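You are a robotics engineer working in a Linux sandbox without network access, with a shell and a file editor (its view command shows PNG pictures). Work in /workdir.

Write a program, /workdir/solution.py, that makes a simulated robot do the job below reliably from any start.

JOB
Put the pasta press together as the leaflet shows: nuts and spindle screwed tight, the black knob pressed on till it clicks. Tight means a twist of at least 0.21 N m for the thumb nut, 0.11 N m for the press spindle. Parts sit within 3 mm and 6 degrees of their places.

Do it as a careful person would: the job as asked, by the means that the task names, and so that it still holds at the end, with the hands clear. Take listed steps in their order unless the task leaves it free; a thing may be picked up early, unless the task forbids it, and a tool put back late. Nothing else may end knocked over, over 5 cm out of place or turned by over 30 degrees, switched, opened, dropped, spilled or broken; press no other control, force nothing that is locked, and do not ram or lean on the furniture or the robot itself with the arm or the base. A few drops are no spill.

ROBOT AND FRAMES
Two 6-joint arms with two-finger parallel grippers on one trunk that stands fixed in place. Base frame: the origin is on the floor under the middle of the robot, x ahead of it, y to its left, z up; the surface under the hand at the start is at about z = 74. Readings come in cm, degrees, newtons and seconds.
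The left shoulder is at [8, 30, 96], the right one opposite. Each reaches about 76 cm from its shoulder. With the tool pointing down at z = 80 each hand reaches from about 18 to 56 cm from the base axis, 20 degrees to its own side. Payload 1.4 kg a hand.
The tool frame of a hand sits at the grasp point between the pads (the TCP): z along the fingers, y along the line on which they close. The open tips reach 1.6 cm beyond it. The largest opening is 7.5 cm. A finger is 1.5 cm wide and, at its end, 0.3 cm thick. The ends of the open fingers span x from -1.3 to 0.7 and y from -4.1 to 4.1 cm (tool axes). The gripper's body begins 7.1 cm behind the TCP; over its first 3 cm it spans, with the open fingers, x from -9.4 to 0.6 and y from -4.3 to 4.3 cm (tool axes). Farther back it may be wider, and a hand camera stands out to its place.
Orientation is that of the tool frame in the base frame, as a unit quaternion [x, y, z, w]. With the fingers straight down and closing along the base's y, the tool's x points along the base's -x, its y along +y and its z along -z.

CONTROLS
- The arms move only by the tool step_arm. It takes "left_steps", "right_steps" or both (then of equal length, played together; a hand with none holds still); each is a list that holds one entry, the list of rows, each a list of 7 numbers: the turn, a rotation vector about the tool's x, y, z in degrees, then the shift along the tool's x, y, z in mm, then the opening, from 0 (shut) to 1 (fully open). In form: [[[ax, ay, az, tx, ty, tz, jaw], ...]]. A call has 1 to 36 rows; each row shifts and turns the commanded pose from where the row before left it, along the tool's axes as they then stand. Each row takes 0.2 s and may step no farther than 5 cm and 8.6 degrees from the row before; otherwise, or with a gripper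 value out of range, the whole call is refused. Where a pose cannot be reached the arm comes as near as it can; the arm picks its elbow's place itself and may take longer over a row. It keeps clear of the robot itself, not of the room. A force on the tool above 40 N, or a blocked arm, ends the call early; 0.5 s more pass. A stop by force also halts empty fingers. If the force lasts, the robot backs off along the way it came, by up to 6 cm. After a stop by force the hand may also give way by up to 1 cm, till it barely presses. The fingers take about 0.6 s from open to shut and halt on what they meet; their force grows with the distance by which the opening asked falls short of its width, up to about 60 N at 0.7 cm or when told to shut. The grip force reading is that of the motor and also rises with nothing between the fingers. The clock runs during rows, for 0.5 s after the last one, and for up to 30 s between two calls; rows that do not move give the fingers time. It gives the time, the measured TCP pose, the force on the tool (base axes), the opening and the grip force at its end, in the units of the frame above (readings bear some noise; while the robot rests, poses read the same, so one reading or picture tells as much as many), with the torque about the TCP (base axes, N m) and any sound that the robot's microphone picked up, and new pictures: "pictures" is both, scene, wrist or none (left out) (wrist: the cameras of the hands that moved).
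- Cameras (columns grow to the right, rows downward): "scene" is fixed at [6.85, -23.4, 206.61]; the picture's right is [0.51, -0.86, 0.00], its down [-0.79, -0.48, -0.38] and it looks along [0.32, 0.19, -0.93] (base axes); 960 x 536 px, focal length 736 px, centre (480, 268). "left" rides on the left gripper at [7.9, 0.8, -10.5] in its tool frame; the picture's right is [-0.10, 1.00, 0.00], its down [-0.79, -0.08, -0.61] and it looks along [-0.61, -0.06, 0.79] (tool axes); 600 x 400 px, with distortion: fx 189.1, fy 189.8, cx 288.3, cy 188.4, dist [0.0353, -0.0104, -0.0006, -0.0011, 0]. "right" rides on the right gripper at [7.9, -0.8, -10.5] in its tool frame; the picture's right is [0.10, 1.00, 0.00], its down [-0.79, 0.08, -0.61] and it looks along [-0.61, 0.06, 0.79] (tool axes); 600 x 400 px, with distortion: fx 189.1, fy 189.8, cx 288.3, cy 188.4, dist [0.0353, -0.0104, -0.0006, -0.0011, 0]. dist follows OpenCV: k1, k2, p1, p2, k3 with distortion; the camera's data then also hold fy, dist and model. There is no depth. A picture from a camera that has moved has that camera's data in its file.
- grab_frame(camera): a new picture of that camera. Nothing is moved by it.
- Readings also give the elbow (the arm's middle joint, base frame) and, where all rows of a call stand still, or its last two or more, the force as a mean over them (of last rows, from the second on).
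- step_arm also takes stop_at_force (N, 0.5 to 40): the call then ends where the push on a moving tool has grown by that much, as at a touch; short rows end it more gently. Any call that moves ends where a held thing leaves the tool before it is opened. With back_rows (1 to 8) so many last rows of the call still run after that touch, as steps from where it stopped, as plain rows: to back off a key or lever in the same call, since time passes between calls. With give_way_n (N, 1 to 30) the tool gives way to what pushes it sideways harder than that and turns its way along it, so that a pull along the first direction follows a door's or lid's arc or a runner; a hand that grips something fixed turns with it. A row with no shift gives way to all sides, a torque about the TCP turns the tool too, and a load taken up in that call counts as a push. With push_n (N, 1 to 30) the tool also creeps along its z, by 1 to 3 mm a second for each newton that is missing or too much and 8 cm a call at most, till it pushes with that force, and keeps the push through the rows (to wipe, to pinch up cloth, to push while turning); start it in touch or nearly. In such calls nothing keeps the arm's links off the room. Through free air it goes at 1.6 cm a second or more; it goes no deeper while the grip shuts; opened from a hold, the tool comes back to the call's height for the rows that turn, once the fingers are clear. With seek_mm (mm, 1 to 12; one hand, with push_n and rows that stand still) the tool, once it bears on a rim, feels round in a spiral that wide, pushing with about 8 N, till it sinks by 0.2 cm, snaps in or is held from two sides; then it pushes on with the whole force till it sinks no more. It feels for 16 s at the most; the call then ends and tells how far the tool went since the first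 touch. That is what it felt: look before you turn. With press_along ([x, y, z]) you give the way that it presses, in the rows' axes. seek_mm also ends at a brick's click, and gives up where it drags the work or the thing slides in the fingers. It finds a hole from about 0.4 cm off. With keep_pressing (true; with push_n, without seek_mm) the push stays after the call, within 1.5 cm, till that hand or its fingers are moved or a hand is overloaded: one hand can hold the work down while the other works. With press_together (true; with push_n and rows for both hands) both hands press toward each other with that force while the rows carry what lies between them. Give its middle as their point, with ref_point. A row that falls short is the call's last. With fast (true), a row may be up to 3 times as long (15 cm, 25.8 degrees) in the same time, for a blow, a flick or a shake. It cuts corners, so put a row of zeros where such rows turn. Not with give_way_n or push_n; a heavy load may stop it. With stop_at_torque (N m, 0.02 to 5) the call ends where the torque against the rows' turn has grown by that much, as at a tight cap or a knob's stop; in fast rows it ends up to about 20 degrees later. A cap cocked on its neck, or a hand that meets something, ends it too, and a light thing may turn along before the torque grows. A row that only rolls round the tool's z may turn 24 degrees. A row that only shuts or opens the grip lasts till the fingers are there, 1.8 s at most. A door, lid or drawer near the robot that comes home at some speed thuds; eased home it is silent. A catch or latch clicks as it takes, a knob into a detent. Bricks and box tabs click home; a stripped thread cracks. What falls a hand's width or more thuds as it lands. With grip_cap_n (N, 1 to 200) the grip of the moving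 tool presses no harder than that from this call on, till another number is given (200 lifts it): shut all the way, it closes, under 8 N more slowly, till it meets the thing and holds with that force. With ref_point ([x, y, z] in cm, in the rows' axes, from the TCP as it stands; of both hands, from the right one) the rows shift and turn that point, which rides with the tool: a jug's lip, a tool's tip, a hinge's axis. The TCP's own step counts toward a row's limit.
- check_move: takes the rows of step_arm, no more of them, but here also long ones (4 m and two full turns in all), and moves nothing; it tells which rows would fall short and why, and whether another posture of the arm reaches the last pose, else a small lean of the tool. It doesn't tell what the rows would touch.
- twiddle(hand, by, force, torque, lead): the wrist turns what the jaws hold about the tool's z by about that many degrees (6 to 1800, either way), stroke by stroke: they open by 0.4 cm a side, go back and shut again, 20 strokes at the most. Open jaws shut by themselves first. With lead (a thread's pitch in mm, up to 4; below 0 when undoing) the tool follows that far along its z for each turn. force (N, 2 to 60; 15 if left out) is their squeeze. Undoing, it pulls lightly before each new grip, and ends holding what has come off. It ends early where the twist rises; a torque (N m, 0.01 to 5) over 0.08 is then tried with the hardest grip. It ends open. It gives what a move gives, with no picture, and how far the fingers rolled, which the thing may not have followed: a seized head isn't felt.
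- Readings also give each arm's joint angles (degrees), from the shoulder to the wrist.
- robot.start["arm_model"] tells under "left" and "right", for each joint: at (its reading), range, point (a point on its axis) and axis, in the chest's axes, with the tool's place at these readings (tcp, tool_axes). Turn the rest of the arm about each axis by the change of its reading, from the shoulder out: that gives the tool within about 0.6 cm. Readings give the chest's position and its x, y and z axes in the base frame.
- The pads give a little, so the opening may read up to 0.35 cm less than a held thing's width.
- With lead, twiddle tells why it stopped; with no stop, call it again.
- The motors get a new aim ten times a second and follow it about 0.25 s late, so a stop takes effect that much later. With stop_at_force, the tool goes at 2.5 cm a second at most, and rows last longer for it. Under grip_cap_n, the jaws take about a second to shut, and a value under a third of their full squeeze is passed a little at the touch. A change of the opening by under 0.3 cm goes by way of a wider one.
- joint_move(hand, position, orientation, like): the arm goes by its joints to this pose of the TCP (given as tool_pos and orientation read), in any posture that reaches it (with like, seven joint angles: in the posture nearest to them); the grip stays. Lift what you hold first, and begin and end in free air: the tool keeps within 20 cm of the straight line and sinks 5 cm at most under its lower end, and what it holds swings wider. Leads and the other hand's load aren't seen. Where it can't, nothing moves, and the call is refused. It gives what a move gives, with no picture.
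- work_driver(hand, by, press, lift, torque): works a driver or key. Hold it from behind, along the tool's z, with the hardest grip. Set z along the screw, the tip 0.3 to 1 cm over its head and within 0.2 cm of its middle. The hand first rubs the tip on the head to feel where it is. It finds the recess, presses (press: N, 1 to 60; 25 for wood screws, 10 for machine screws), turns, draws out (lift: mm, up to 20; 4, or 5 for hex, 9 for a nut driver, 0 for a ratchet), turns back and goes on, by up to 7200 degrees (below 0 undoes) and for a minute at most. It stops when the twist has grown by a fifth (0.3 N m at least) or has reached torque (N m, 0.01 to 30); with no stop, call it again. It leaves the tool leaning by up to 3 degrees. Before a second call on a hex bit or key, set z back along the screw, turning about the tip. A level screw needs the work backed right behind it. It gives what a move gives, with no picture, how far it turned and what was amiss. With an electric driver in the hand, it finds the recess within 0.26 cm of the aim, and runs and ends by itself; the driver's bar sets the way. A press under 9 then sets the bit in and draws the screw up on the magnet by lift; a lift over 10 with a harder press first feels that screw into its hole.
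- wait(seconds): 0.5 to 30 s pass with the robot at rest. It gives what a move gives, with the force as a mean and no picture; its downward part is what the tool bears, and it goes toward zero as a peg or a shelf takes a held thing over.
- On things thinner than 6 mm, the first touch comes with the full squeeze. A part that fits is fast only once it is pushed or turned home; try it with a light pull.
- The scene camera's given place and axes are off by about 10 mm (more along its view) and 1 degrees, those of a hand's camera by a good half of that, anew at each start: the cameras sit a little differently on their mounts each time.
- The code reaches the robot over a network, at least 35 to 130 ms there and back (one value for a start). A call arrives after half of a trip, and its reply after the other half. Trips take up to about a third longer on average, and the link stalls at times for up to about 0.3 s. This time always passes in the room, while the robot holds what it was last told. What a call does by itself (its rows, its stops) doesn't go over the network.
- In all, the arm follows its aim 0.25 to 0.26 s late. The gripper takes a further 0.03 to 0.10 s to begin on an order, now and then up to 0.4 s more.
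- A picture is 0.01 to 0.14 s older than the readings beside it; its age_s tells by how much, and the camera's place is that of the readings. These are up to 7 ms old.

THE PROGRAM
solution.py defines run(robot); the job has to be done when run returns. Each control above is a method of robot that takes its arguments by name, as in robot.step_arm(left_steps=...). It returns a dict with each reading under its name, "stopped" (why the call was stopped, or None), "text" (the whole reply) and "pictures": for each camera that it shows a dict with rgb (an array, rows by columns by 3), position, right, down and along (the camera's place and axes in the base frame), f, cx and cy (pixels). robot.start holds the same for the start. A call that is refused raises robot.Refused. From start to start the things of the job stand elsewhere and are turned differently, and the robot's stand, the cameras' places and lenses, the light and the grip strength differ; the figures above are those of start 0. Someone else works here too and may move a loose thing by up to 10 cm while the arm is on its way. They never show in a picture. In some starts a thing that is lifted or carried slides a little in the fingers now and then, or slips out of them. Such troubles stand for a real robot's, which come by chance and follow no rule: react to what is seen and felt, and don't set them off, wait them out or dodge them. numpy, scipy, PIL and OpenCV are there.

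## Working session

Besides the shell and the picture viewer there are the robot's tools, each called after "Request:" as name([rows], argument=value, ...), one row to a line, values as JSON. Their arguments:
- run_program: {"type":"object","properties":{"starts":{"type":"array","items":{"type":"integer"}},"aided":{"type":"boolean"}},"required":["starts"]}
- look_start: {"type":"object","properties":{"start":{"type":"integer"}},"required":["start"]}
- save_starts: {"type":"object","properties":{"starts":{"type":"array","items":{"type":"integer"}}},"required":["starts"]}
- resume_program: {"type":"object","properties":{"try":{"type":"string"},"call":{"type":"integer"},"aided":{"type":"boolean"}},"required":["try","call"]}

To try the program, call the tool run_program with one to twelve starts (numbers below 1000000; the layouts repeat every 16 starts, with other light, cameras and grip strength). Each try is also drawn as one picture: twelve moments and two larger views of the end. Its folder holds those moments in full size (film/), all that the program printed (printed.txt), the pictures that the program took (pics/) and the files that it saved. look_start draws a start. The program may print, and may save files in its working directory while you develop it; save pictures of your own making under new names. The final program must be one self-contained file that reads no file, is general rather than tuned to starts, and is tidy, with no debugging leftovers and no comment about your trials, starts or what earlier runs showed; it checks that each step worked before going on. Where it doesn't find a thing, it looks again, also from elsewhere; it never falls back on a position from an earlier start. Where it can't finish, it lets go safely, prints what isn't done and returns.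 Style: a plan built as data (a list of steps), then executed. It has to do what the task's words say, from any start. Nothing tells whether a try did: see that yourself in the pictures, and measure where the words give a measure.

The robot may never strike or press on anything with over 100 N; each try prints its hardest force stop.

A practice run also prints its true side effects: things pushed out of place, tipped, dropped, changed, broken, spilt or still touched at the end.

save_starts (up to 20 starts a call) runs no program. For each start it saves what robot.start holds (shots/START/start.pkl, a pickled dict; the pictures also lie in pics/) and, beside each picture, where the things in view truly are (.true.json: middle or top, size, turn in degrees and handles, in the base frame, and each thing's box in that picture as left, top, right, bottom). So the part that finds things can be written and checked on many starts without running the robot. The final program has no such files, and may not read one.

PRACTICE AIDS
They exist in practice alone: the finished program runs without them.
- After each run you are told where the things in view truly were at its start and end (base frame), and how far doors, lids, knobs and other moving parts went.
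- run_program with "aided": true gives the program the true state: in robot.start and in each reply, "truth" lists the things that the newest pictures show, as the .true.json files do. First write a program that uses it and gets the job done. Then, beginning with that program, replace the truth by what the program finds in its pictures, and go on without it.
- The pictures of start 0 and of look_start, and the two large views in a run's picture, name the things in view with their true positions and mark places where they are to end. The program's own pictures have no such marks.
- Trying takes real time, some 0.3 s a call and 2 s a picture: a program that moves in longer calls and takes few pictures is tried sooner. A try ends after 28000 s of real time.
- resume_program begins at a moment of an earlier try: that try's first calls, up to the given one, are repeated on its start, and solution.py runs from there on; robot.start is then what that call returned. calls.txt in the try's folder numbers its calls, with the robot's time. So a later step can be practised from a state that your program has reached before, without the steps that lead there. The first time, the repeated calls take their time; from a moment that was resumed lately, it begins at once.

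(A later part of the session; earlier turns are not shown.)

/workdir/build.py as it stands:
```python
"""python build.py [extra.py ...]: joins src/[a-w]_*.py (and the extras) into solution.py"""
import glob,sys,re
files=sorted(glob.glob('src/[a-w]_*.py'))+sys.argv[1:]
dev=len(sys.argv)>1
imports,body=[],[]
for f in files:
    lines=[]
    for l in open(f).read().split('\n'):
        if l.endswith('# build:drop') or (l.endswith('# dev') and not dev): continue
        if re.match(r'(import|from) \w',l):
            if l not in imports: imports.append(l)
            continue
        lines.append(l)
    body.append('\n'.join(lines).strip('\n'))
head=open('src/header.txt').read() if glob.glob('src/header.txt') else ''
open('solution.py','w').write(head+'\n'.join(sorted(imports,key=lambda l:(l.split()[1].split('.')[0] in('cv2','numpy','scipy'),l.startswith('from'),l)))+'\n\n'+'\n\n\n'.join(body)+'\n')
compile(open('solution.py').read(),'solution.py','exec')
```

```bash
cd /workdir && python build.py && grep -n -E "note\(|dev_|debug|# dev" solution.py; wc -l solution.py; sed -n 1,290p solution.py
```

```text
2048 solution.py
"""Puts the pasta press together: die, barrel, piston, yoke, two thumb nuts, spindle, wheel and knob.

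The arms' readings are too coarse for the fits, so the outlines of the parts are matched to the pictures of both
hands' cameras, and one filter keeps the poses of the parts together with the errors of the arms. One hand works
while the other one watches. PLAN, near the end, lists the steps; each checks its result and is tried again if it fails.

Lengths are in cm, angles in degrees and forces in N unless said otherwise. Poses are 4 x 4 matrices.
"""
import re
from collections import namedtuple
from contextlib import suppress
from functools import cache
from itertools import islice
import cv2
import numpy as np
from scipy.spatial import ConvexHull
from scipy.spatial.distance import cdist
from scipy.spatial.transform import Rotation

UP = np.array([0.0, 0.0, 1.0])
DOWN = np.diag([-1.0, 1.0, -1.0])
SIDE = {"left": -1.0, "right": 1.0}
OTHER = {"left": "right", "right": "left"}


def rot(vector):
    """Rotation matrix of a rotation vector in radians."""
    return cv2.Rodrigues(np.asarray(vector, float))[0]


def rotvec(matrix):
    return Rotation.from_matrix(matrix).as_rotvec()


def turn(axis, degrees):
    return rot(np.eye(3)["xyz".index(axis)] * np.radians(degrees))


def frame(R=np.eye(3), p=(0.0, 0.0, 0.0)):
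    T = np.eye(4)
    T[:3, :3], T[:3, 3] = R, p
    return T


def inv(T):
    return frame(T[:3, :3].T, -T[:3, :3].T @ T[:3, 3])


def apply(T, points):
    return np.asarray(points, float) @ T[:3, :3].T + T[:3, 3]


def shifted(T, by):
    return frame(T[:3, :3], T[:3, 3] + by)


def twist(v):
    """The pose that a small turn v[:3] and shift v[3:] lead to."""
    return frame(rot(v[:3]), v[3:])


def untwist(T):
    return np.r_[rotvec(T[:3, :3]), T[:3, 3]]


def adjoint(T):
    """Carries a small turn and shift from the frame T into the frame that T is given in."""
    A = np.zeros((6, 6))
    A[:3, :3] = A[3:, 3:] = T[:3, :3]
    A[3:, :3] = np.cross(T[:3, 3], T[:3, :3].T).T
    return A


def unit(v):
    return v / np.maximum(np.linalg.norm(v, axis=-1, keepdims=True), 1e-12)


def azimuth(v):
    return np.degrees(np.arctan2(v[1], v[0]))


def wrap(degrees, period=360.0):
    return (degrees + period / 2) % period - period / 2


def tool_pose(point, heading, lean):
    """Tool pose with level closing line, the fingers leaning out along the heading."""
    return frame(turn("z", heading) @ turn("y", -lean) @ DOWN, point)


def heading_of(pose):
    return azimuth(pose[:3, 1]) - 90


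UPPER_ARM, FOREARM, FOREARM_BEND, WRIST = 26.4, 25.224, 13.762, 7.4
WRIST_IN_TOOL = np.array([-4.4, 0.0, -16.63])
JOINT_RANGE = np.array([[-148, 173], [-88, 118], [2, 175], [-88, 88], [2, 178], [-118, 118]], float)


def arm_root(hand):
    return np.array([6.0, -30.0 * SIDE[hand], 96.0])


def forward(hand, q):
    """Tool pose, and a point on and the direction of each joint's axis."""
    s = SIDE[hand]
    Z = turn("z", s * q[0])
    ray = lambda a: Z @ [np.sin(np.radians(a)), 0.0, np.cos(np.radians(a))]
    shoulder = arm_root(hand) + 2.0 * Z[:, 0]
    elbow = shoulder + UPPER_ARM * ray(q[1])
    wrist = elbow + FOREARM * ray(q[1] + q[2] - FOREARM_BEND)
    centre = wrist + WRIST * ray(q[1] + q[2] + q[3])
    A = Z @ turn("y", q[1] + q[2] + q[3] - 180)
    R = A @ turn("x", -s * (q[4] - 90)) @ DOWN @ turn("z", s * q[5])
    points = np.array([arm_root(hand), shoulder, elbow, wrist, centre, centre])
    axes = np.array([s * UP, Z[:, 1], Z[:, 1], Z[:, 1], -s * A[:, 0], s * R[:, 2]])
    return frame(R, centre - R @ WRIST_IN_TOOL), points, axes


def inverse(hand, T):
    """Joint angles for a tool pose, or None where it is too far."""
    s = SIDE[hand]
    centre = apply(T, WRIST_IN_TOOL) - arm_root(hand)
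    yaw = np.degrees(np.arctan2(centre[1], centre[0]))
    R = turn("z", -yaw) @ T[:3, :3]
    pitch = np.arctan2(R[0, 2], R[2, 2]) % (2 * np.pi)
    side = np.degrees(np.arcsin(np.clip(R[1, 2], -1, 1)))
    rest = (turn("y", np.degrees(pitch) - 180) @ turn("x", side) @ DOWN).T @ R
    roll = np.degrees(np.arctan2(rest[1, 0], rest[0, 0]))
    x = np.hypot(centre[0], centre[1]) - 2.0 - WRIST * np.sin(pitch)
    z = centre[2] - WRIST * np.cos(pitch)
    c = (x * x + z * z - UPPER_ARM ** 2 - FOREARM ** 2) / (2 * UPPER_ARM * FOREARM)
    if abs(c) > 1:
        return None
    bend = np.arccos(c)
    lift = np.arctan2(x, z) - np.arctan2(FOREARM * np.sin(bend), UPPER_ARM + FOREARM * c)
    lift, elbow = np.degrees(lift), np.degrees(bend) + FOREARM_BEND
    return np.array([s * yaw, lift, elbow, np.degrees(pitch) - lift - elbow, 90 - s * side, s * roll])


ROOM, GREEN, RED, BRASS, WHITE, BLACK, STEEL, POST, RIM, HOLLOW, BORE, GLARE, BLOCK, PAPER, HIDDEN = range(15)
GRAZING = 0.2  # Brass mirrors the room where the sine of the angle of sight is below this.


class Lathe:
    """A solid of revolution. Its profile of (radius, height) runs up the outside."""

    def __init__(self, profile, paint, at=(0.0, 0.0)):
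        self.profile = np.array(profile, float)
        self.paint = np.broadcast_to(paint, len(profile) - 1)
        self.at = np.array([at[0], at[1], 0.0])
        low, high = self.profile[:, 1].min(), self.profile[:, 1].max()
        self.centre = self.at + UP * (low + high) / 2
        self.radius = np.hypot(self.profile[:, 0].max(), (high - low) / 2)

    def faces(self):
        return zip(self.profile[:-1], self.profile[1:], self.paint)

    def hit(self, eye, rays):
        """Distance along each ray to the solid, and the paint that is met."""
        o = eye - self.at
        best, paint = np.full(len(rays), np.inf), np.zeros(len(rays), int)
        with np.errstate(all="ignore"):
            for (r0, z0), (r1, z1), colour in self.faces():
                if z0 == z1:
                    t = (z0 - o[2]) / rays[:, 2]
                    r = np.hypot(o[0] + t * rays[:, 0], o[1] + t * rays[:, 1])
                    found = [(t, (r - r0) * (r - r1) <= 0)]
                else:
                    slope = (r1 - r0) / (z1 - z0)
                    e, k = r0 + slope * (o[2] - z0), slope * rays[:, 2]
                    a = rays[:, 0] ** 2 + rays[:, 1] ** 2 - k * k
                    b = rays[:, :2] @ o[:2] - e * k
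                    root = np.sqrt(b * b - a * (o[:2] @ o[:2] - e * e))
                    found = [(t, (o[2] + t * rays[:, 2] - z0) * (o[2] + t * rays[:, 2] - z1) <= 0)
                             for t in ((-b - root) / a, (-b + root) / a)]
                glares = (colour == BRASS) & (r1 < r0) & (z0 == z1) & (rays[:, 2] > -GRAZING)
                for t, inside in found:
                    nearer = inside & (t > 0) & (t < best)
                    best[nearer], paint[nearer] = t[nearer], np.where(glares[nearer], GLARE, colour)
        return best, paint

    def edges(self, eye, step):
        """Points on the rims and on the outline seen from the eye, with their tangents."""
        o = eye - self.at
        for r, z in self.profile:
            if r > 0:
                a = np.linspace(0, 2 * np.pi, max(8, int(2 * np.pi * r / step)), endpoint=False)
                c, s = np.cos(a), np.sin(a)
                yield self.at + np.c_[r * c, r * s, z + 0 * a], np.c_[-s, c, 0 * a]
        for (r0, z0), (r1, z1), _ in self.faces():
            if z1 > z0:
                c = (r0 + (r1 - r0) * (o[2] - z0) / (z1 - z0)) / max(np.hypot(o[0], o[1]), 1e-6)
                for a in np.arctan2(o[1], o[0]) + np.array([-1, 1]) * np.arccos(c) if abs(c) < 1 else ():
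                    out = np.array([np.cos(a), np.sin(a), 0.0])
                    yield along(self.at + r0 * out + z0 * UP, self.at + r1 * out + z1 * UP, step)

    def distance(self, points):
        """Distance of points from the solid, below zero inside it."""
        d = points - self.at
        q = np.c_[np.hypot(d[:, 0], d[:, 1]), d[:, 2]]
        best, inside = np.full(len(q), np.inf), np.zeros(len(q), bool)
        for a, b in zip(self.profile, np.roll(self.profile, -1, 0)):
            if a[0] > 0 or b[0] > 0:
                t = np.clip((q - a) @ (b - a) / max((b - a) @ (b - a), 1e-9), 0, 1)
                best = np.minimum(best, np.linalg.norm(q - a - t[:, None] * (b - a), axis=1))
            if a[1] != b[1]:
                t = (q[:, 1] - a[1]) / (b[1] - a[1])
                inside ^= ((a[1] > q[:, 1]) != (b[1] > q[:, 1])) & (q[:, 0] < a[0] + t * (b[0] - a[0]))
        return np.where(inside, -best, best)


class Hull:
    """A convex solid, given by its corners."""

    def __init__(self, corners, paint):
        self.corners, self.paint = np.array(corners, float), paint
        hull = ConvexHull(self.corners)
        self.planes = np.unique(hull.equations.round(6), axis=0)
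        self.lines = [sorted(set(hull.simplices[i]) & set(hull.simplices[j]))
                      for i, others in enumerate(hull.neighbors) for j in others
                      if i < j and hull.equations[i, :3] @ hull.equations[j, :3] < 0.999]
        self.centre = (self.corners.min(0) + self.corners.max(0)) / 2
        self.radius = np.linalg.norm(self.corners - self.centre, axis=1).max()

    def hit(self, eye, rays):
        rate = rays @ self.planes[:, :3].T
        t = -(self.planes[:, :3] @ eye + self.planes[:, 3]) / np.where(rate == 0, 1e-12, rate)
        enter = np.where(rate < 0, t, -np.inf).max(1)
        leave = np.where(rate >= 0, t, np.inf).min(1)
        return np.where((enter < leave) & (enter > 0), enter, np.inf), np.full(len(rays), self.paint)

    def edges(self, eye, step):
        for i, j in self.lines if self.paint not in (PAPER, HIDDEN) else ():
            yield along(self.corners[i], self.corners[j], step)

    def distance(self, points):
        return (points @ self.planes[:, :3].T + self.planes[:, 3]).max(1)


def along(a, b, step):
    n = max(1, int(np.linalg.norm(b - a) / step))
    return a + np.outer((np.arange(n) + 0.5) / n, b - a), np.tile(unit(b - a), (n, 1))


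def box(x, y, z, paint, yaw=0.0):
    return Hull(np.array([(a, b, c) for a in x for b in y for c in z]) @ turn("z", yaw).T, paint)


def rod(radius, low, high, paint, at=(0.0, 0.0)):
    return Lathe([(0, low), (radius, low), (radius, high), (0, high)], paint, at)


def cast(bodies, eye, rays):
    """What each ray meets first among bodies, given as (solids, pose): distance, paint, body."""
    depth, paint, owner = np.full(len(rays), np.inf), np.zeros(len(rays), int), np.full(len(rays), -1)
    for index, (solids, pose) in enumerate(bodies):
        o, d = apply(inv(pose), eye), rays @ pose[:3, :3]
        for solid in solids:
            to = solid.centre - o
            near = np.flatnonzero(to @ to - np.maximum(d @ to, 0) ** 2 < solid.radius ** 2)
            if len(near):
                t, colour = solid.hit(o, d[near])
                first = t < depth[near]
                depth[near[first]], paint[near[first]], owner[near[first]] = t[first], colour[first], index
    return depth, paint, owner


POST_Y, POST_TOP, SEAT_FLOOR, SEAT_RIM, STAND_FLOOR = 5.2, 17.65, 4.95, 5.65, 0.8
SHAPES = {
    "base": [Hull([(x * (5.39 - cut), y * (8.9 - cut), z) for x in (-1, 1) for y in (-1, 1)
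                   for cut, z in ((0.09, 0), (0, 0.09), (0, 1.21), (0.09, 1.3))], GREEN),
             box((-3.39, 3.39), (-6.77, 6.77), (3.82, SEAT_FLOOR), GREEN),
             Lathe([(3.2, SEAT_FLOOR), (3.2, SEAT_RIM), (2.4, SEAT_RIM), (2.4, SEAT_FLOOR)], GREEN)]
            + [solid for y in (-POST_Y, POST_Y) for solid in
               (rod(1.0, 1.3, 3.82, GREEN, (0, y)), rod(0.39, SEAT_FLOOR, POST_TOP, POST, (0, y)))],
    "die": [Lathe([(0, 0), (2.15, 0), (2.3, 0.15), (2.3, 1.82), (2.15, 1.97), (0, 1.97)], BRASS)],
    "barrel": [Lathe([(2.35, 0), (2.79, 0), (2.79, 8.45), (2.35, 8.45), (2.35, 0)], [STEEL, STEEL, RIM, BORE])],
    "piston": [Lathe([(0, 0), (2.28, 0), (2.28, 1.5), (1.1, 1.5), (1.1, 4.17), (0, 4.17)], WHITE)],
    "yoke": [box((-1.8, 1.8), (-6.9, 6.9), (0, 1.8), RED),
             Lathe([(1.5, 1.8), (1.5, 2.15), (0.86, 2.15), (0, 2.15)], [BRASS, BRASS, HOLLOW])]
            + [Lathe([(0.45, 1.805), (0, 1.805)], HOLLOW, (0, y)) for y in (-POST_Y, POST_Y)]
            + [Lathe([(0, -0.005), (r, -0.005)], HOLLOW, (0, y)) for r, y in ((0.45, -POST_Y), (0.86, 0), (0.45, POST_Y))],
    "nut": [Lathe([(0, 0), (0.9, 0), (0.9, 0.34), (1.48, 0.34), (1.48, 1.6), (0.42, 1.6), (0, 1.6)], [BRASS] * 5 + [HOLLOW])],
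    "spindle": [Lathe([(0, 0), (0.62, 0), (0.77, 0.15), (0.77, 5.0), (1.4, 5.0), (1.4, 7.55), (0.76, 7.55), (0.76, 9.7),
                       (0.4, 9.9), (0.4, 10.95), (0, 10.95)], STEEL)],
    "stand": [box((-2.98, 2.98), (-2.98, 2.98), (0, 3.55), BLOCK)],
    "wheel": [Lathe([(3.85, 0), (4.53, 0), (4.68, 0.15), (4.68, 0.78), (4.53, 0.93), (3.85, 0.93), (3.7, 0.78),
                     (3.7, 0.15), (3.85, 0)], RED),
              Lathe([(0, 0), (1.39, 0), (1.39, 2.29), (0.7, 2.29), (0, 2.29)], [RED, RED, RED, HOLLOW])]
```

```bash
cd /workdir && cat src/d_picture.py src/e_world.py
```

```text
from c_models import *  # build:drop

TABLE_Z = 74.0
WOOD_RGB = np.array([175.0, 130.0, 85.0])
SCORED = (GREEN, RED, BRASS, WHITE, BLACK, HOLLOW)


def ramp(value, low, high):
    return np.clip((value - low) / (high - low), 0.0, 1.0)


class Picture:
    """A camera picture with its lens, its given pose and a colour score for each paint."""

    def __init__(self, data):
        self.rgb = np.asarray(data["rgb"], np.float32)
        self.focal = np.array([data["f"], data.get("fy", data["f"])], float)
        self.middle = np.array([data["cx"], data["cy"]], float) - 0.5
        self.dist = np.asarray(data["dist"] if data.get("dist") is not None else np.zeros(5), float)
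        axes = Rotation.from_matrix(np.c_[data["right"], data["down"], data["along"]]).as_matrix()
        self.given = frame(axes, data["position"])
        self.size = np.array(self.rgb.shape[1::-1])
        self.grade()

    def project(self, points):
        depth = np.maximum(points[..., 2], 1e-3)
        x, y = np.clip(points[..., 0] / depth, -9, 9), np.clip(points[..., 1] / depth, -9, 9)
        (k1, k2, p1, p2, k3), (fx, fy), (cx, cy) = self.dist.tolist(), self.focal.tolist(), self.middle.tolist()
        r2 = np.minimum(x * x + y * y, 5.0)
        scale = 1 + r2 * (k1 + r2 * (k2 + r2 * k3)) + 2 * (p1 * y + p2 * x)
        return np.stack([(x * scale + p2 * r2) * fx + cx, (y * scale + p1 * r2) * fy + cy], -1)

    def rays(self, pixels):
        flat = ((np.asarray(pixels, float) - self.middle) / self.focal).reshape(-1, 1, 2)
        flat = cv2.undistortPoints(flat, np.eye(3), self.dist).reshape(-1, 2)
        return unit(np.c_[flat, np.ones(len(flat))])

    def shows(self, pixels, margin=0.0):
        half = (self.size - 1) / 2
        return (np.abs(pixels[..., 0] - half[0]) <= half[0] - margin) & (np.abs(pixels[..., 1] - half[1]) <= half[1] - margin)

    def grade(self):
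        """Balance the colours on the wooden table top and score every pixel for each paint."""
        spots = np.array([(x, y, TABLE_Z) for x in np.arange(25, 70, 1.5) for y in np.arange(-50, 42, 1.5)])
        pixels = self.project(apply(inv(self.given), spots))
        colours = sample(self.rgb, pixels[self.shows(pixels)][None])[0] if self.shows(pixels).any() else np.zeros((0, 3))
        colours = colours[(colours[:, 0] > 1.12 * colours[:, 1]) & (colours[:, 1] > 1.15 * colours[:, 2])]
        colours = colours[colours[:, 1] > 60]
        if len(colours) > 30:
            self.rgb = self.rgb * (WOOD_RGB / np.median(colours, 0)).astype(np.float32)
        r, g, b = np.moveaxis(np.log(cv2.GaussianBlur(self.rgb, (0, 0), 0.6) + 8.0), 2, 0)
        u, v = r - g, g - b
        level = np.exp(np.maximum(r, g))
        self.score = np.zeros((HIDDEN + 1,) + self.rgb.shape[:2], np.float32)
        self.score[ROOM] = ramp(np.abs(u - 0.32), 0.2, 0.12) * ramp(np.abs(v - 0.42), 0.26, 0.15) * ramp(level, 55, 100)
        self.score[GREEN] = ramp(-u, 0.02, 0.2) * ramp(level, 170, 140)
        self.score[RED] = ramp(u - v, 0.2, 0.45) * ramp(u, 0.4, 0.6)
        self.score[BRASS] = ramp(v, 0.52, 0.68) * ramp(v - u, 0.0, 0.15)
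        self.score[WHITE] = ramp(u + v, 0.45, 0.3) * ramp(level, 105, 135)
        self.score[BLACK] = ramp(level, 105, 80) * ramp(u + v, 0.7, 0.5) * ramp(u, -0.2, -0.05)
        self.score[HOLLOW] = ramp(level, 130, 80)
        self.steely = ramp(u + v, 0.9, 0.2).astype(np.float32)
        self.grey = (ramp(u + v, 0.68, 0.48) * ramp(level, 45, 70)).astype(np.float32)


def sample(image, pixels):
    pixels = np.ascontiguousarray(pixels, np.float32)
    return cv2.remap(image, pixels, None, cv2.INTER_LINEAR, borderMode=cv2.BORDER_REPLICATE)


class Outline:
    """Visible points on the borders between paints, as a camera should see them."""

    def __init__(self, picture, camera, bodies, wanted):
        eye, to_camera = camera[:3, 3], inv(camera)
        parts = [(np.zeros(0, int), np.zeros((0, 3)), np.zeros((0, 3)), np.zeros((0, 3)), np.zeros(0, int))]
        for index in wanted:
            solids, pose = bodies[index]
            o, T = apply(inv(pose), eye), to_camera @ pose
            for k, solid in enumerate(solids):
                step = 2.0 * max(np.linalg.norm(solid.centre - o), 8.0) / picture.focal[0]
                for points, tangents in solid.edges(o, step):
                    parts.append((np.full(len(points), index), points, apply(T, points), tangents @ T[:3, :3].T, np.full(len(points), k)))
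        self.body, self.local, self.seen, tangents, self.solid = (np.concatenate(column) for column in zip(*parts))
        self.pixel = picture.project(self.seen)
        self.normal = unit(picture.project(self.seen + 0.01 * tangents) - self.pixel)[:, ::-1] * [1, -1]
        self.keep((self.seen[:, 2] > 2.0) & picture.shows(self.pixel, 4))
        self.inner = self.outer = np.zeros(len(self.body), int)
        self.clear = np.zeros(len(self.body), bool)
        if not len(self.body):
            return
        offsets = np.array([-2.6, -1.2, -0.15, 0.15, 1.2, 2.6])
        rays = picture.rays(self.pixel + offsets[:, None, None] * self.normal) @ camera[:3, :3].T
        depth, paint, owner = (a.reshape(len(offsets), -1) for a in cast(bodies, eye, rays))
        distance = np.linalg.norm(self.seen, axis=1)
        flip = np.where(owner[2] == owner[3], np.abs(depth[3] - distance) < np.abs(depth[2] - distance),
                        owner[3] == self.body)
        self.normal[flip] *= -1
        depth, paint, owner = (np.where(flip, a[::-1], a) for a in (depth, paint, owner))
        self.inner, self.outer = paint[2], paint[3]
        self.clear = (paint[0] == paint[2]) & (paint[5] == paint[3])
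        self.keep((owner[2] == self.body) & (np.abs(depth[2] - distance) < 0.03 * distance)
                  & (depth[3] > 0.985 * distance) & (paint[2] != paint[3]) & (paint[1] == paint[2])
                  & (paint[4] == paint[3]) & (paint != HIDDEN).all(0) & ((paint[2] != WHITE) | (paint[3] != PAPER))
                  & ((paint[2] != GLARE) | (owner[3] == self.body)))
        self.keep(np.sort(np.unique(self.pixel // 2, axis=0, return_index=True)[1]))

    def keep(self, which):
        for name, value in vars(self).items():
            setattr(self, name, value[which])

    def match(self, picture, spread):
        """For each point, how far along its normal the picture has that border, and how plainly."""
        reach = np.ceil(min(3 * spread.max(), 24.0)) + 4
        s = np.arange(-reach, reach + 0.25, 0.5)
        line = self.pixel[:, None] + s[:, None] * self.normal[:, None]
        across = self.normal[:, None, ::-1] * [1, -1]
        colour = sum(sample(picture.rgb, line + k * across) for k in (-0.8, 0, 0.8)) / 3
        cell = np.clip(np.rint(line).astype(int), 0, picture.size - 1)
        first, second = (picture.score[paint[:, None], cell[..., 1], cell[..., 0]] for paint in (self.inner, self.outer))
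        before, after = (lambda a: a[:, :-8]), (lambda a: a[:, 8:])
        jump = after(colour) - before(colour)
        slope = cv2.sepFilter2D(colour, -1, np.array([-1, -2, -1.7, 0, 1.7, 2, 1]) / 8.7, np.ones(1))[:, 4:-4]
        strength = np.maximum((slope * unit(jump)).sum(2), 0)
        fit = np.maximum(before(first) - after(first), after(second) - before(second))
        plain = ~np.isin(self.inner, SCORED) & ~np.isin(self.outer, SCORED)
        fit = np.where(plain[:, None], 0.5, fit)
        quality = np.maximum(fit, 0) * strength / (strength + 6.0)
        peak = np.zeros(strength.shape, bool)
        peak[:, 1:-1] = (strength[:, 1:-1] >= strength[:, :-2]) & (strength[:, 1:-1] > strength[:, 2:])
        s = s[4:-4]
        merit = peak * quality * np.sqrt(strength) * np.exp(-0.25 * (s / spread[:, None]) ** 2) * (np.abs(s) <= 3 * spread[:, None])
        rows, at = np.arange(len(merit)), np.clip(merit.argmax(1), 1, len(s) - 2)
        a, b, c = ((slope[rows, at + k] * unit(jump[rows, at])).sum(1) for k in (-1, 0, 1))
        offset = s[at] + 0.5 * np.clip(0.5 * (a - c) / np.minimum(a - 2 * b + c, -1e-6), -1, 1)
        return offset, np.where(merit[rows, at] > 0, quality[rows, at], 0.0)

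    def leverage(self, picture):
        """Pixels along the normal for a turn and a shift of each point in the camera's frame."""
        pull = np.stack([((picture.project(self.seen + 1e-3 * axis) - self.pixel) * self.normal).sum(1)
                         for axis in np.eye(3)], 1) / 1e-3
        return np.c_[np.cross(self.seen, pull), pull]
from d_picture import *  # build:drop


def variances(degrees, cm):
    return np.r_[np.radians(np.broadcast_to(degrees, 3)), np.broadcast_to(cm, 3)] ** 2


class Link:
    """A frame whose pose on its parent is known only as well as the world's covariance says."""

    def __init__(self, world, parent=None, variance=np.zeros(6)):
        self.world, self.parent, self.local = world, parent, np.eye(4)
        self.slot = slice(len(world.cov), len(world.cov) + len(variance))
        world.cov = np.pad(world.cov, (0, len(variance)))
        world.cov[self.slot, self.slot] = np.diag(variance)
        world.links.append(self)

    @property
    def pose(self):
        return self.local if self.parent is None else self.parent.pose @ self.local

    def own_jacobian(self):
        return adjoint(self.pose)

    def jacobian(self):
        J = np.zeros((6, len(self.world.cov))) if self.parent is None else self.parent.jacobian()
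        J[:, self.slot] = self.own_jacobian()
        return J

    def nudge(self, change, undo=False):
        self.local = self.local @ (inv(twist(change)) if undo else twist(change))

    def loosen(self, degrees, cm, keep=1.0, about=np.eye(4)):
        cov = self.world.cov
        cov[self.slot] *= keep
        cov[:, self.slot] *= keep
        cov[self.slot, self.slot] += adjoint(about) * variances(degrees, cm) @ adjoint(about).T

    def put(self, pose, degrees, cm, parent=None):
        self.parent, self.local = parent, pose if parent is None else inv(parent.pose) @ pose
        self.loosen(degrees, cm, keep=0.0)


class Thing(Link):
    """A part of the press, its base or the spindle's stand."""

    def __init__(self, world, name):
        super().__init__(world)
        self.kind = name.split()[-1]
        self.solids = SHAPES[self.kind]
        self.known = self.disturbed = self.mounted = False
        self.missed_at = []

    def loosen_on_table(self, degrees, cm):
        """Where a thing rests, it slides sideways and turns about the upright."""
        self.loosen((0, 0, degrees), (cm, cm, 0), about=frame(self.pose[:3, :3].T, MARK[self.kind] * UP))

    def put_on_table(self, pose, doubt=1.0):
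        self.put(pose, 0, 0)
        self.loosen_on_table(5 * doubt, 0.4 * doubt)

    def loosen_in_hand(self, degrees, cm):
        """Between the pads a part slides along them and swivels about their line, and does little else."""
        self.loosen(degrees * np.array([0.3, 1, 0.3]), cm * np.array([1, 0.3, 1]), about=inv(self.local) @ frame(p=PINCH))


class Arm(Link):
    """An arm with the errors of its readings: joint offsets, and a tilt and shift of the shoulder."""

    def __init__(self, world, hand):
        super().__init__(world, world.trunk, np.r_[np.radians([2.2] * 6 + [0.8] * 2), [1.2] * 3] ** 2)
        self.hand, self.errors, self.tied = hand, np.zeros(11), False
        self.tool = Link(world, self, variances(0.3, 0.15))
        self.camera = Link(world, self.tool, variances(0.5, 0.35))
        self.read, self.joints, self.opening = np.eye(4), None, 0.0

    def shoulder(self):
        root = frame(p=arm_root(self.hand))
        return root @ twist(np.insert(self.errors[6:], 2, 0.0)) @ inv(root)

    def nudge(self, change, undo=False):
        self.errors = self.errors + (-change if undo else change)
        true, self.points, self.axes = forward(self.hand, self.joints + np.degrees(self.errors[:6]))
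        self.local = self.shoulder() @ true @ inv(forward(self.hand, self.joints)[0]) @ self.read

    def own_jacobian(self):
        joints = np.c_[self.axes, np.cross(self.points, self.axes)].T
        root = np.delete(adjoint(frame(p=arm_root(self.hand))), 2, axis=1)
        return adjoint(self.parent.pose @ self.shoulder()) @ np.c_[joints, root]

    def follow(self, read, joints, opening):
        """Take over a new reading. What was learnt of the joints' play fades as they move."""
        travel = np.inf if self.joints is None else np.abs(joints - self.joints).sum()
        self.read, self.joints, self.opening = read, joints, opening
        self.nudge(0.0)
        keep = np.exp(-travel / 60.0) * (0.85 if travel > 0.25 else 0.995)
        self.tool.local = twist(untwist(self.tool.local) * np.exp(-travel / 60.0))
        self.tool.loosen(0.3 * np.sqrt(1 - keep ** 2), 0.15 * np.sqrt(1 - keep ** 2), keep)

    def joints_for(self, pose):
        """The joint readings at which the tool truly has this pose, or None if it is too far."""
        q = inverse(self.hand, inv(self.parent.pose @ self.shoulder()) @ pose @ inv(self.tool.local))
        return None if q is None else q - np.degrees(self.errors[:6])

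    def joints_now(self):
        q = self.joints_for(self.tool.pose)
        return q if q is not None and np.abs(q - self.joints).max() < 5 else self.joints

    def pose_at(self, joints):
        return self.parent.pose @ self.shoulder() @ forward(self.hand, joints + np.degrees(self.errors[:6]))[0] @ self.tool.local

    def root(self):
        return apply(self.parent.pose, arm_root(self.hand))

    def bearing(self, point):
        return azimuth(point - self.root())

    def gap_to_trunk(self, pose):
        return apply(inv(self.parent.pose) @ pose, [WRIST_IN_TOOL, self.camera.local[:3, 3]])[:, 0].min() - 20.3

    def limbs(self, pose):
        """Points along the middle of the forearm and of the wrist's housings, with the tool at this pose."""
        joints = self.joints_for(pose)
        _, points, axes = forward(self.hand, self.joints if joints is None else joints)
        elbow, wrist, centre = points[2:5]
        nose = -6.5 * SIDE[self.hand] * axes[4]
        return apply(self.parent.pose, [*np.linspace(elbow, wrist, 7)[2:], centre, centre + nose, (centre + wrist) / 2 + nose])

    def fingers(self):
        return [(FINGERS[side], self.tool.pose @ frame(p=(0, side * self.opening / 2, 0))) for side in (-1, 1)]


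class View:
    """A hand's picture, the reading that goes with it, and what fitting it to the world gave."""

    def __init__(self, arm, data):
        self.arm, self.picture = arm, Picture(data)
        self.reading = (arm.read, arm.joints, arm.opening)
        self.camera, self.support = arm.camera.pose, {}

    def in_sight(self, thing):
        return self.support.get(thing, (0, 0))[1] >= 30


def agreement(thing, *supports):
    """The share of a thing's outline that some views bear out; little of it in sight counts against it."""
    good, seen = np.sum([support.get(thing, (0, 0)) for support in supports], axis=0)
    return good / max(seen, 18)


class World:
    """Where everything is, in the frame of the press's base, kept by a Kalman filter on outlines."""

    def __init__(self, names):
        self.cov, self.links = np.zeros((0, 0)), []
        self.trunk = Link(self)
        self.trunk.local = frame(p=-TABLE_Z * UP)
        self.arms = {hand: Arm(self, hand) for hand in SIDE}
        self.things = {name: Thing(self, name) for name in names}
        self.random = np.random.default_rng(0)

    def known(self):
        return [thing for thing in self.things.values() if thing.known]

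    def loose(self):
        return [thing for thing in self.things.values() if thing.kind in WEIGHT and not thing.mounted and thing.parent is None]

    def held(self, hand):
        return [thing for thing in self.known() if thing.parent is self.arms[hand].tool]

    def gap(self, thing, pose, without=()):
        """How far a part at this pose keeps from the other things, below zero where it reaches into one."""
        points = apply(pose, SKIN[thing.kind])
        return min(solid.distance(apply(inv(other.pose), points)).min()
                   for other in self.known() if other not in (thing, *without) for solid in other.solids)

    def nudge(self, change, undo=False):
        for link in self.links:
            link.nudge(change[link.slot], undo)

    def scene(self, arm):
        """The bodies before a hand's camera, and the links of those whose outlines are fitted."""
        other = self.arms[OTHER[arm.hand]]
        bodies = [(thing.solids, thing.pose) for thing in self.known()] + arm.fingers() + other.fingers()
        bodies += [(PALM, arm.tool.pose), (PALM + BOOM, other.tool.pose)]
        return bodies, self.known() + [arm.tool] * 2 + [other.tool] * 2 * len(self.held(other.hand))

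    def settle(self, view, change, ignored):
        """Pull the outlines onto the picture from a first guess; the world is left as it was."""
        camera, picture, size = view.arm.camera, view.picture, len(self.cov)
        widest = 8.0
        while True:
            self.nudge(change)
            bodies, links = self.scene(view.arm)
            outline = Outline(picture, camera.pose, bodies, range(len(links)))
            relative = [adjoint(inv(camera.pose)) @ (link.jacobian() - camera.jacobian()) for link in links]
            self.nudge(change, undo=True)
            groups = [(links[i], relative[i], outline.body == i) for i in np.unique(outline.body)]
            lever = outline.leverage(picture)
            A = np.zeros((len(lever), size))
            for _, J, own in groups:
                A[own] = lever[own] @ J
            coarse = np.maximum(1.0, 15.0 / np.linalg.norm(outline.seen, axis=1))
            spread = np.minimum(np.sqrt((A @ self.cov * A).sum(1) + 0.6 * coarse ** 2), widest * coarse)
            offset, quality = outline.match(picture, spread)
            trust = (quality > 0.1) * np.minimum(quality / 0.5, 1) * np.where(outline.clear, 1.0, 0.4)
            bias = np.c_[0.15 * outline.normal, np.full(len(lever), 0.25)] * coarse[:, None]
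            wanted, error = offset + A @ change, offset
            for scale in (1.0, 0.6, 0.45):
                H, g = np.zeros((size, size)), np.zeros(size)
                weight = trust / (1 + (error / (scale * spread)) ** 2) / (0.3 * spread ** 2 + 0.1)
                for link, J, own in groups:
                    if link not in ignored and np.mean(trust[own] > 0) > 0.3:
                        L, B, w = np.c_[lever[own], wanted[own]], bias[own], weight[own]
                        M = L.T * w @ L - L.T * w @ B @ np.linalg.solve(B.T * w @ B + np.eye(3), B.T * w @ L)
                        H += J.T @ M[:6, :6] @ J
                        g += J.T @ M[:6, 6]
                cov = np.linalg.solve(np.eye(size) + self.cov @ H, self.cov)
                change = cov @ g
                error = wanted - A @ change
            if widest <= 0.8:
                break
            widest = (spread / coarse).max()
            widest = max(0.8, widest * (0.85 if np.abs((error - offset) / coarse).max() > 0.5 * widest else 0.5))
        agrees = (quality > 0.1) & (np.abs(error) < coarse)
        support = {link: (0, 0) for link in links}
        for link, _, own in groups:
            support[link] = (support[link][0] + agrees[own].sum(), support[link][1] + own.sum())
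        return change, (cov + cov.T) / 2, support

    def fit(self, view, guess=None, tries=1, need=None, least=0.55):
        """Learn from a view, unless it fails to show the needed thing. What it does not bear out has no say."""
        guess = np.zeros(len(self.cov)) if guess is None else guess
        starts = [guess] + [self.random.multivariate_normal(guess, 0.3 * self.cov, check_valid="ignore") for _ in range(tries - 1)]
        results = [self.settle(view, start, ()) for start in starts]
        change, cov, support = max(results, key=lambda result: sum(good for good, _ in result[2].values()))
        doubted = [link for link, (good, seen) in support.items() if 0 < good < 0.4 * seen]
        if doubted:
            change, cov, support = self.settle(view, change, doubted)
        view.support = support
        if need is not None and agreement(need, support) < least:
            return False
        self.nudge(change)
        self.cov, view.camera = cov, view.arm.camera.pose
        return True

    def guess(self, view, thing, seen):
        """The likeliest change that puts a thing about where it was seen, in the camera's frame."""
        camera = view.arm.camera
        J = adjoint(inv(thing.pose)) @ (thing.jacobian() - camera.jacobian())
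        miss = untwist(inv(thing.pose) @ camera.pose @ seen)
        return self.cov @ J.T @ np.linalg.solve(J @ self.cov @ J.T + np.diag(variances(4.0, 0.4)), miss)

    def recall(self, view):
        """Set an arm to the reading at which a view was taken."""
        view.arm.follow(*view.reading)
        view.camera = view.arm.camera.pose
```

```bash
cd /workdir && cat src/f_find.py src/g_plan.py
```

```text
from e_world import *  # build:drop

from collections import namedtuple

TILE, LEAST_SCORE, SURE_SCORE = 8.0, 0.33, 0.41
# What a part may lie on: its height, how far it reaches from the press's axis along x and y, and its paint.
Floor = namedtuple("Floor", "z reach paint")
TABLE, PLATE = Floor(0.0, np.inf, ROOM), Floor(1.35, (5.7, 9.2), GREEN)
YOKE_TOP, WHEEL_TOP = Floor(16.0, (2.0, 7.1), RED), Floor(19.85, (4.0, 4.0), RED)
LEDGES = {"nut": [PLATE, YOKE_TOP], "knob": [PLATE, YOKE_TOP, WHEEL_TOP]}


def backdrop(world, view, floor):
    """Which pixels show neither the hand nor a known thing above a floor, and which look like that floor or the table."""
    picture, tool, eye = view.picture, view.camera @ inv(view.arm.camera.local), view.camera[:3, 3]
    bodies = [(thing.solids, thing.pose) for thing in world.known()] + [(PALM, tool)]
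    bodies += [(FINGERS[side], tool @ frame(p=(0, side * view.reading[2] / 2, 0))) for side in (-1, 1)]
    grid = np.stack(np.meshgrid(*(np.arange(1.5, n, 4) for n in picture.size)), -1)
    rays = picture.rays(grid.reshape(-1, 2)) @ view.camera[:3, :3].T
    depth, _, owner = cast(bodies, eye, rays)
    free = (owner < 0) | (eye[2] + np.minimum(depth, 999) * rays[:, 2] < floor.z + 0.1)
    free = cv2.resize(free.reshape(grid.shape[:2]).astype(np.float32), picture.size.tolist())
    return np.pad(free[2:-2, 2:-2], 2), picture.score[[ROOM, floor.paint]].max(0)


def square(half, step):
    line = np.arange(-half, half + step / 2, step)
    return np.stack(np.meshgrid(line, line, 0.0), -1).reshape(-1, 3)


def evidence(view, free, ground, kind, pose, shifts, width):
    """For a pose under each shift: how well the picture shows the outline, and what share of it is in sight."""
    picture, paint = view.picture, PAINT[kind]
    outline = Outline(picture, view.camera, [(SHAPES[kind], pose)], [0])
    if paint in SCORED:
        outline.keep(outline.inner == paint)
    if len(outline.body) < 12 or not picture.shows(outline.pixel, 7).all():
        return np.zeros((2, len(shifts)))
    outline.keep(slice(None, None, 1 + len(outline.body) // 90))
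    pixels = picture.project(np.float32(outline.seen) + np.float32(shifts @ view.camera[:3, :3])[:, None])
    out = np.float32(width * outline.normal)
    if paint in SCORED:
        score = sample(picture.score[paint], pixels - out) - sample(picture.score[paint], pixels + out)
    else:
        jump, ripple = (np.abs(sample(picture.rgb, pixels + d) - sample(picture.rgb, pixels - d)) @ np.ones(3, np.float32)
                        for d in (out, out[:, ::-1] * np.float32([1, -1])))
        within = pixels + np.float32(0.3 * (outline.pixel.mean(0) - outline.pixel))
        greyer = sample(picture.grey, within) * sample(free, within) * sample(picture.score[ROOM], pixels + out)
        score = np.maximum(jump - ripple, 0) / (jump + 25.0) + 0.4 * greyer
    alone = np.maximum(0.3 + 0.7 * sample(ground, pixels + 2 * out), outline.outer != ROOM)
    sight = sample(free, pixels - out)
    return np.array([(np.maximum(score, 0) * alone * sight).mean(1), sight.mean(1)])


def apart(found):
    """The best of each cluster among (score, pose), best first."""
    best = []
    for score, pose in sorted(found, key=lambda entry: -entry[0])[:200]:
        if all(np.linalg.norm(pose[:3, 3] - other[:3, 3]) > 2.0 for _, other in best):
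            best.append((score, pose))
    return best


def sweep(world, view, free, ground, kind, rests, width, floor):
    """Slide a thing's outline over a floor, in each of its resting poses, as one view sees it."""
    picture, to_camera = view.picture, inv(view.camera)
    hint = picture.score[PAINT[kind]] if PAINT[kind] in SCORED else cv2.dilate(1 - picture.score[ROOM], np.ones((11, 11)))
    hint = cv2.blur(hint * free, (7, 7))
    tiles = apply(world.trunk.pose, [(x, y, 0) for x in np.arange(20, 78, TILE) for y in np.arange(-52, 53, TILE)])
    for tile in tiles * [1, 1, 0] + floor.z * UP:
        grid = square(0.55 * TILE, 1.3 * width * max(apply(to_camera, tile)[2], 15.0) / picture.focal[0])
        grid = grid[(np.abs(tile + grid)[:, :2] < floor.reach).all(1)]
        for rest in rests if len(grid) else ():
            marks = apply(to_camera, tile + grid + apply(rest, MARK[kind]))
            pixels = picture.project(marks)
            likely = grid[(marks[:, 2] > 5) & (np.linalg.norm(marks, axis=1) < 55) & picture.shows(pixels, 6)
                          & (sample(hint, pixels[None])[0] > 0.25)]
            if len(likely):
                middle = likely.mean(0)
                score, sight = evidence(view, free, ground, kind, shifted(rest, tile + middle), likely - middle, width)
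                score /= np.maximum(sight, 0.75)
                yield score.max(), shifted(rest, tile + likely[score.argmax()])


def scan(world, views, kind, rests, width=1.6, floor=TABLE):
    """Likely poses of a thing on a floor, scored by all the views together, best first."""
    sights = [(view, *backdrop(world, view, floor)) for view in views]
    found, shifts = [], square(0.45, 0.15)
    for first in sights:
        for _, pose in apart(sweep(world, *first, kind, rests, width, floor))[:3]:
            score, sight = sum(evidence(*each, kind, pose, shifts, width) for each in sights)
            score /= sight + 0.5
            found.append((score.max(), shifted(pose, shifts[score.argmax()])))
    return apart(found)


def turned(rest, period, step):
    return [frame(turn("z", yaw)) @ rest for yaw in np.arange(-period / 2, period / 2, step)] or [rest]


def find_base(world, views):
    """Tie each arm to the press's base. Returns whether both have seen it."""
    base = world.things["base"]
    for hand in ("right", "left"):
        arm, found, base.known = world.arms[hand], [], False
        for view in views:
            if view.arm is arm and not arm.tied:
                world.recall(view)
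                found += [(score, view, inv(view.camera) @ pose)
                          for score, pose in scan(world, [view], "base", turned(np.eye(4), 180, 10), 4.0)[:1]]
        base.known = True
        for _, view, seen in sorted(found, key=lambda entry: -entry[0]):
            world.recall(view)
            if not world.arms[OTHER[hand]].tied:
                world.trunk.put(inv(view.camera @ seen) @ world.trunk.pose, (0.2, 0.2, 10), (8, 8, 0.5))
            arm.tied = world.fit(view, world.guess(view, base, seen), tries=3, need=base)
            if arm.tied:
                break
    return all(arm.tied for arm in world.arms.values())


def floors(thing):
    return [TABLE] + LEDGES.get(thing.kind, []) * thing.disturbed


def find_thing(world, views, thing, rests, least):
    """Look for a thing, and take the first place that the views bear out. Where it was missed comes last."""
    thing.known = False
    found = apart((score * 0.75 ** sum(np.linalg.norm(pose[:3, 3] - place) < 2 for place in thing.missed_at), pose)
                  for floor in floors(thing) for score, pose in scan(world, views, thing.kind, rests, floor=floor)
                  if score > least and max(world.gap(thing, shifted(pose, up * UP)) for up in (0, 3)) > -0.6)
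    for score, pose in found[:3]:
        thing.known = True
        thing.put_on_table(pose)
        for view in sorted(views, key=lambda v: np.linalg.norm(v.camera[:3, 3] - pose[:3, 3])) if thing.known else ():
            world.recall(view)
            if world.fit(view, need=thing):
                thing.debug = (round(float(score), 2), [round(float(s), 2) for s, p in found if p is not pose][:2], view.support[thing])  # dev
                return True
        thing.known = False
    return False


def merit(world, views, thing):
    """How well the views would bear out a thing about where it is put; the world is left as it was."""
    return agreement(thing, *(world.settle(view, np.zeros(len(world.cov)), ())[2] for view in views))


def best_nearby(view, kind, pose):
    """Slide a part to where the picture is most like its paint inside the outline and least outside: that contrast, and the pose."""
    picture, paint, shifts = view.picture, PAINT[kind], square(0.4, 0.03) * RADIUS[kind]
    outline = Outline(picture, view.camera, [(SHAPES[kind], pose)], [0])
    outline.keep(outline.outer == ROOM)
    if len(outline.body) < 12:
        return 0.0, pose
    pixels = picture.project(np.float32(outline.seen) + np.float32(shifts @ view.camera[:3, :3])[:, None])
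    like = picture.score[paint] if paint in SCORED else 2.3 * picture.steely
    contrast = sum(np.clip(sample(like, pixels - out) - sample(like, pixels + out), -1, 1).mean(1)
                   for out in (2 * outline.normal, 4 * outline.normal))
    return contrast.max(), shifted(pose, shifts[contrast.argmax()])


def wrong_face(view, thing):
    """Whether a view shows another face than the pose says. Only the die's top has holes, and only the yoke's has brass."""
    picture, middle = view.picture, MIDDLE[thing.kind]
    facing = unit(apply(inv(thing.pose), view.camera[:3, 3]) - middle)[2]
    if thing.kind not in ("die", "yoke") or abs(facing) < 0.45:
        return False
    pixels = picture.project(apply(inv(view.camera) @ thing.pose, square(1.2, 0.1) + 2 * middle * (facing > 0))).reshape(25, 25, 2)
    shade = np.log(sample(picture.rgb, pixels).sum(2) + 24)
    holes = (shade - cv2.GaussianBlur(shade, (0, 0), 2.5)).std() > 0.035
    brass = sample(picture.score[BRASS], pixels).mean() > 0.12
    thing.debug = (facing, (shade - cv2.GaussianBlur(shade, (0, 0), 2.5)).std(), sample(picture.score[BRASS], pixels).mean())  # dev
    return (holes if thing.kind == "die" else brass) != (facing > 0)


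def merit_at_rest(world, view, thing, pose):
    thing.put_on_table(pose)
    return merit(world, [view], thing) - 0.3 * wrong_face(view, thing)


def find_among(world, views, thing, poses):
    """Take the pose, among some, that the views bear out best, if they bear out any."""
    thing.known, merits = True, []
    for pose in poses:
        thing.put(pose, 2.5, 0.2)
        merits.append(merit(world, views, thing))
    note("  among", np.round(merits, 2))  # dev
    thing.put(poses[np.argmax(merits)], 2.5, 0.2)
    for view in views:
        world.fit(view)
    supports = [view.support for view in views]
    thing.known = agreement(thing, *supports) > 0.5 or max(agreement(thing, support) for support in supports) > 0.65


def find_slid(world, view, thing):
    """Whether a hand's own view fits its load much better elsewhere between the pads. If so, that is taken."""
    share, cov = agreement(thing, view.support), world.cov.copy()
    if share > 0.8 or not view.in_sight(thing):
        return False
    thing.loosen_in_hand(6.0, 0.4)
    if world.fit(view, tries=3, need=thing, least=max(share + 0.18, 0.5)):
        note("  SLID", round(float(share), 2), round(float(agreement(thing, view.support)), 2))  # dev
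        return True
    world.cov = cov
    return False
from f_find import *  # build:drop
from functools import cache
from scipy.spatial.distance import cdist

JOINT_LEVER = np.array([0.9, 0.9, 0.7, 0.45, 0.3, 0.2])
ESCAPES = [UP] + [turn("z", yaw) @ [0.85, 0.0, 0.5] for yaw in range(0, 360, 45)]
LIMB_RADIUS = 4.0
BALL = unit(np.array([(x, y, z) for x in (-1, 0, 1) for y in (-1, 0, 1) for z in (-1, 0, 1)], float))


class Trouble(Exception):
    """A step did not work out."""


def hand_solids(opening):
    return PALM + BOOM + [Hull([(x, side * (opening / 2 + y), z) for z, near, far, thick in JAW_LEVELS[k:k + 2]
                                for x in (near, far) for y in (0, thick)], HIDDEN)
                          for k in range(len(JAW_LEVELS) - 1) for side in (-1, 1)]


def joint_margin(q):
    """Degrees left to the nearest joint limit; a nearly straight elbow counts as one."""
    return -np.inf if q is None else min((q - JOINT_RANGE[:, 0]).min(), (JOINT_RANGE[:, 1] - q).min(), q[2] - 26.0)


def pinch_pose(point, heading, lean):
    return tool_pose(point, heading, lean) @ frame(p=-PINCH)


class Space:
    """The room that one hand has, with what it holds, among the things and the other hand."""

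    def __init__(self, world, arm, opening, without=(), other_poses=None):
        other = world.arms[OTHER[arm.hand]]
        things = [thing for thing in world.known() if thing not in without]
        self.arm, self.solids = arm, hand_solids(opening)
        self.load = [(thing.kind, thing.local) for thing in things if thing.parent is arm.tool]
        own = np.vstack([solid.corners for solid in self.solids])
        self.corners = np.vstack([own] + [apply(local, SKIN[kind]) for kind, local in self.load])
        self.behind_tips = own[own[:, 2] < 0]
        self.points = np.vstack([np.zeros((0, 3))] + [apply(thing.pose, SKIN[thing.kind]) for thing in things
                                                      if thing.parent is not arm.tool])
        self.walls = [(thing.solids[0], inv(thing.pose)) for thing in things if thing.kind == "leaflet"]
        poses, cloud = [other.tool.pose] if other_poses is None else other_poses, skin(hand_solids(7.5), 2.0)
        self.rival = np.vstack([np.zeros((0, 3))] + [apply(pose, cloud) for pose in poses]
                               + [point + LIMB_RADIUS * BALL for pose in poses for point in other.limbs(pose)])

    def clearance(self, pose, enough=3.0):
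        """The narrowest gap, in cm, with the tool at this pose."""
        corners, limbs = apply(pose, self.corners), self.arm.limbs(pose)
        gap = min(enough, corners[:, 2].min() + 0.9, apply(pose, self.behind_tips)[:, 2].min() - 0.5, limbs[:, 2].min() - LIMB_RADIUS)
        gap = min(gap, self.arm.gap_to_trunk(pose))
        for wall, T in self.walls:
            gap = min(gap, wall.distance(apply(T, corners)).min(), wall.distance(apply(T, limbs)).min() - LIMB_RADIUS)
        for cloud, berth in ((self.points, 0.0), (self.rival, 2.0)):
            gap = min(gap, cdist(limbs, cloud).min(initial=np.inf) - LIMB_RADIUS - berth)
            for solids, local in [(self.solids, np.eye(4))] + [(SHAPES[kind], local) for kind, local in self.load]:
                points = apply(inv(pose @ local), cloud)
                reach = (points * points).sum(1)
                for solid in solids:
                    near = reach - 2 * points @ solid.centre < (solid.radius + max(gap, 0) + berth) ** 2 - solid.centre @ solid.centre
                    if near.any():
                        gap = min(gap, solid.distance(points[near]).min() - berth)
        return gap

    def easiest(self, goals, rise, failed=()):
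        """Among tool poses, the one with most room and reach, and unlike those that failed: its cost, and that pose."""
        arm, best = self.arm, (np.inf, None)
        for goal in goals:
            poses = [shifted(goal, up * UP) for up in (0, rise / 2, rise)]
            margin = min(joint_margin(arm.joints_for(pose)) for pose in poses)
            if margin > 2 and (gap := min(map(self.clearance, poses))) > -0.28:
                askew = abs(wrap(heading_of(goal) - arm.bearing(goal[:3, 3]))) / 200 + abs(goal[2, 1])
                alike = sum(np.exp(-np.sum(untwist(inv(pose) @ goal) ** 2 / variances(25, 2))) for pose in failed)
                best = min(best, ((0.7 / (gap + 0.3) + 10 / margin + askew) * 1.5 ** alike, goal), key=lambda option: option[0])
        return best

    def free_spot(self):
        """A place on the table, away from all things and so near the arm that the hand can lean either way."""
        handy = apply(self.arm.parent.pose, (37, -24 * SIDE[self.arm.hand], TABLE_Z)) * [1, 1, 0]
        shifts = square(14, 2) * [0.35, 1, 0]
        room = cdist(handy + shifts, self.points * [1, 1, 0]).min(1)
        return handy + shifts[np.argmax(np.minimum(room, 12) - 0.2 * np.linalg.norm(shifts, axis=1))]

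    def escape(self, pose):
        """Poses that lead from a tight place upward into the open, always towards more room."""
        way = [pose]
        while len(way) < 9 and self.clearance(way[-1]) < 2.3:
            steps = [shifted(way[-1], step) for step in ESCAPES]
            steps = [step for step in steps if joint_margin(self.arm.joints_for(step)) > 1]
            room = [self.clearance(step) + 0.3 * (step[2, 3] - way[-1][2, 3]) for step in steps]
            if max(room, default=-np.inf) < self.clearance(way[-1]):
                break
            way.append(steps[np.argmax(room)])
        return way

    def route(self, goal):
        """Stretches of joint waypoints to a pose, each with its pace: out of the present place, across and in."""
        arm = self.arm
        out, into = self.escape(arm.tool.pose), self.escape(goal)
        tight = [(pose[:3, 3], self.clearance(pose)) for pose in (out[-1], into[-1])]

        def clear(way, berth):
            for a, b in zip(way, way[1:]):
                line = np.linspace(a, b, 2 + int(np.abs(b - a) @ JOINT_LEVER / (berth + 0.5)))[1:]
                for q in line[np.argsort(np.arange(1, len(line) + 1) * 0.618 % 1)]:
                    pose = arm.pose_at(q)
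                    need = min([berth] + [gap - 0.3 + 0.08 * berth * np.linalg.norm(pose[:3, 3] - p) for p, gap in tight])
                    if self.clearance(pose, need) < need:
                        return False
            return True

        def legs(pose):
            home, back, front = unit(np.array([arm.root() - pose[:3, 3], pose[:3, 0], -arm.parent.pose[:3, 0]]) * [1, 1, 0])
            for up in (0, 3, 6, 10, 14, 19):
                for aside in (0, 4 * home, 9 * home, 15 * home, 4 * back, 9 * back, 8 * front, -8 * front):
                    way = [arm.joints_for(shifted(pose, part * (up * UP + aside))) for part in (0, 0.25, 0.5, 0.75, 1)]
                    if way[0] is not None and min(map(joint_margin, way)) >= min(1, joint_margin(way[0])):
                        yield way

        exits, entries = list(legs(out[-1])) or [[arm.joints]], list(legs(into[-1]))
        pairs = sorted(((i, j) for i in range(len(exits)) for j in range(len(entries))), key=lambda pair: np.linalg.norm(
            np.diff(exits[pair[0]] + entries[pair[1]][::-1], axis=0) * JOINT_LEVER, axis=1).sum())
        for berth in (2.5, 1.4, 0.7):
            open_exit, open_entry = (cache(lambda k, ways=ways: clear(ways[k], berth)) for ways in (exits, entries))
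            for i, j in pairs:
                if open_exit(i) and open_entry(j) and clear([exits[i][-1], entries[j][-1]], berth):
                    return [([arm.joints_for(pose) for pose in out[1:]], 0.8), (exits[i] + entries[j][::-1], berth + 0.3),
                            ([arm.joints_for(pose) for pose in into[-2::-1]], 0.8)]
        raise Trouble(f"the {arm.hand} hand has no clear way")


def viewpoint(world, space, picture, targets, eyes, hiding=()):
    """The tool pose that best shows the target points, among eyes given as (place, merit)."""
    arm, options = space.arm, []
    bodies = [(thing.solids, thing.pose) for thing in world.known()] + list(hiding)
    for eye, merit in eyes:
        distance = np.linalg.norm(targets - eye, axis=1)
        unhidden = cast(bodies, eye, unit(targets - eye))[0] > distance - 4.0
        for heading in arm.bearing(eye) + np.arange(-90, 91, 15):
            for lean in range(-15, 76, 15):
                pose = tool_pose(eye, heading, lean) @ frame(p=-arm.camera.local[:3, 3])
                seen = apply(inv(pose @ arm.camera.local), targets)
                shown = unhidden & (seen[:, 2] > 0) & picture.shows(picture.project(seen), 25)
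                if shown.mean() > 0.4 and joint_margin(arm.joints_for(pose)) > 8:
                    shown &= np.isinf(cast([(space.solids, pose)], eye, unit(targets - eye))[0])
                    options.append((merit + 2 * shown.mean() + unit(seen)[:, 2].mean(), pose))
    for _, pose in sorted(options, key=lambda option: -option[0]):
        if space.clearance(pose) >= 2.5:
            return pose
    raise Trouble(f"the {arm.hand} hand has no place to look from")
```

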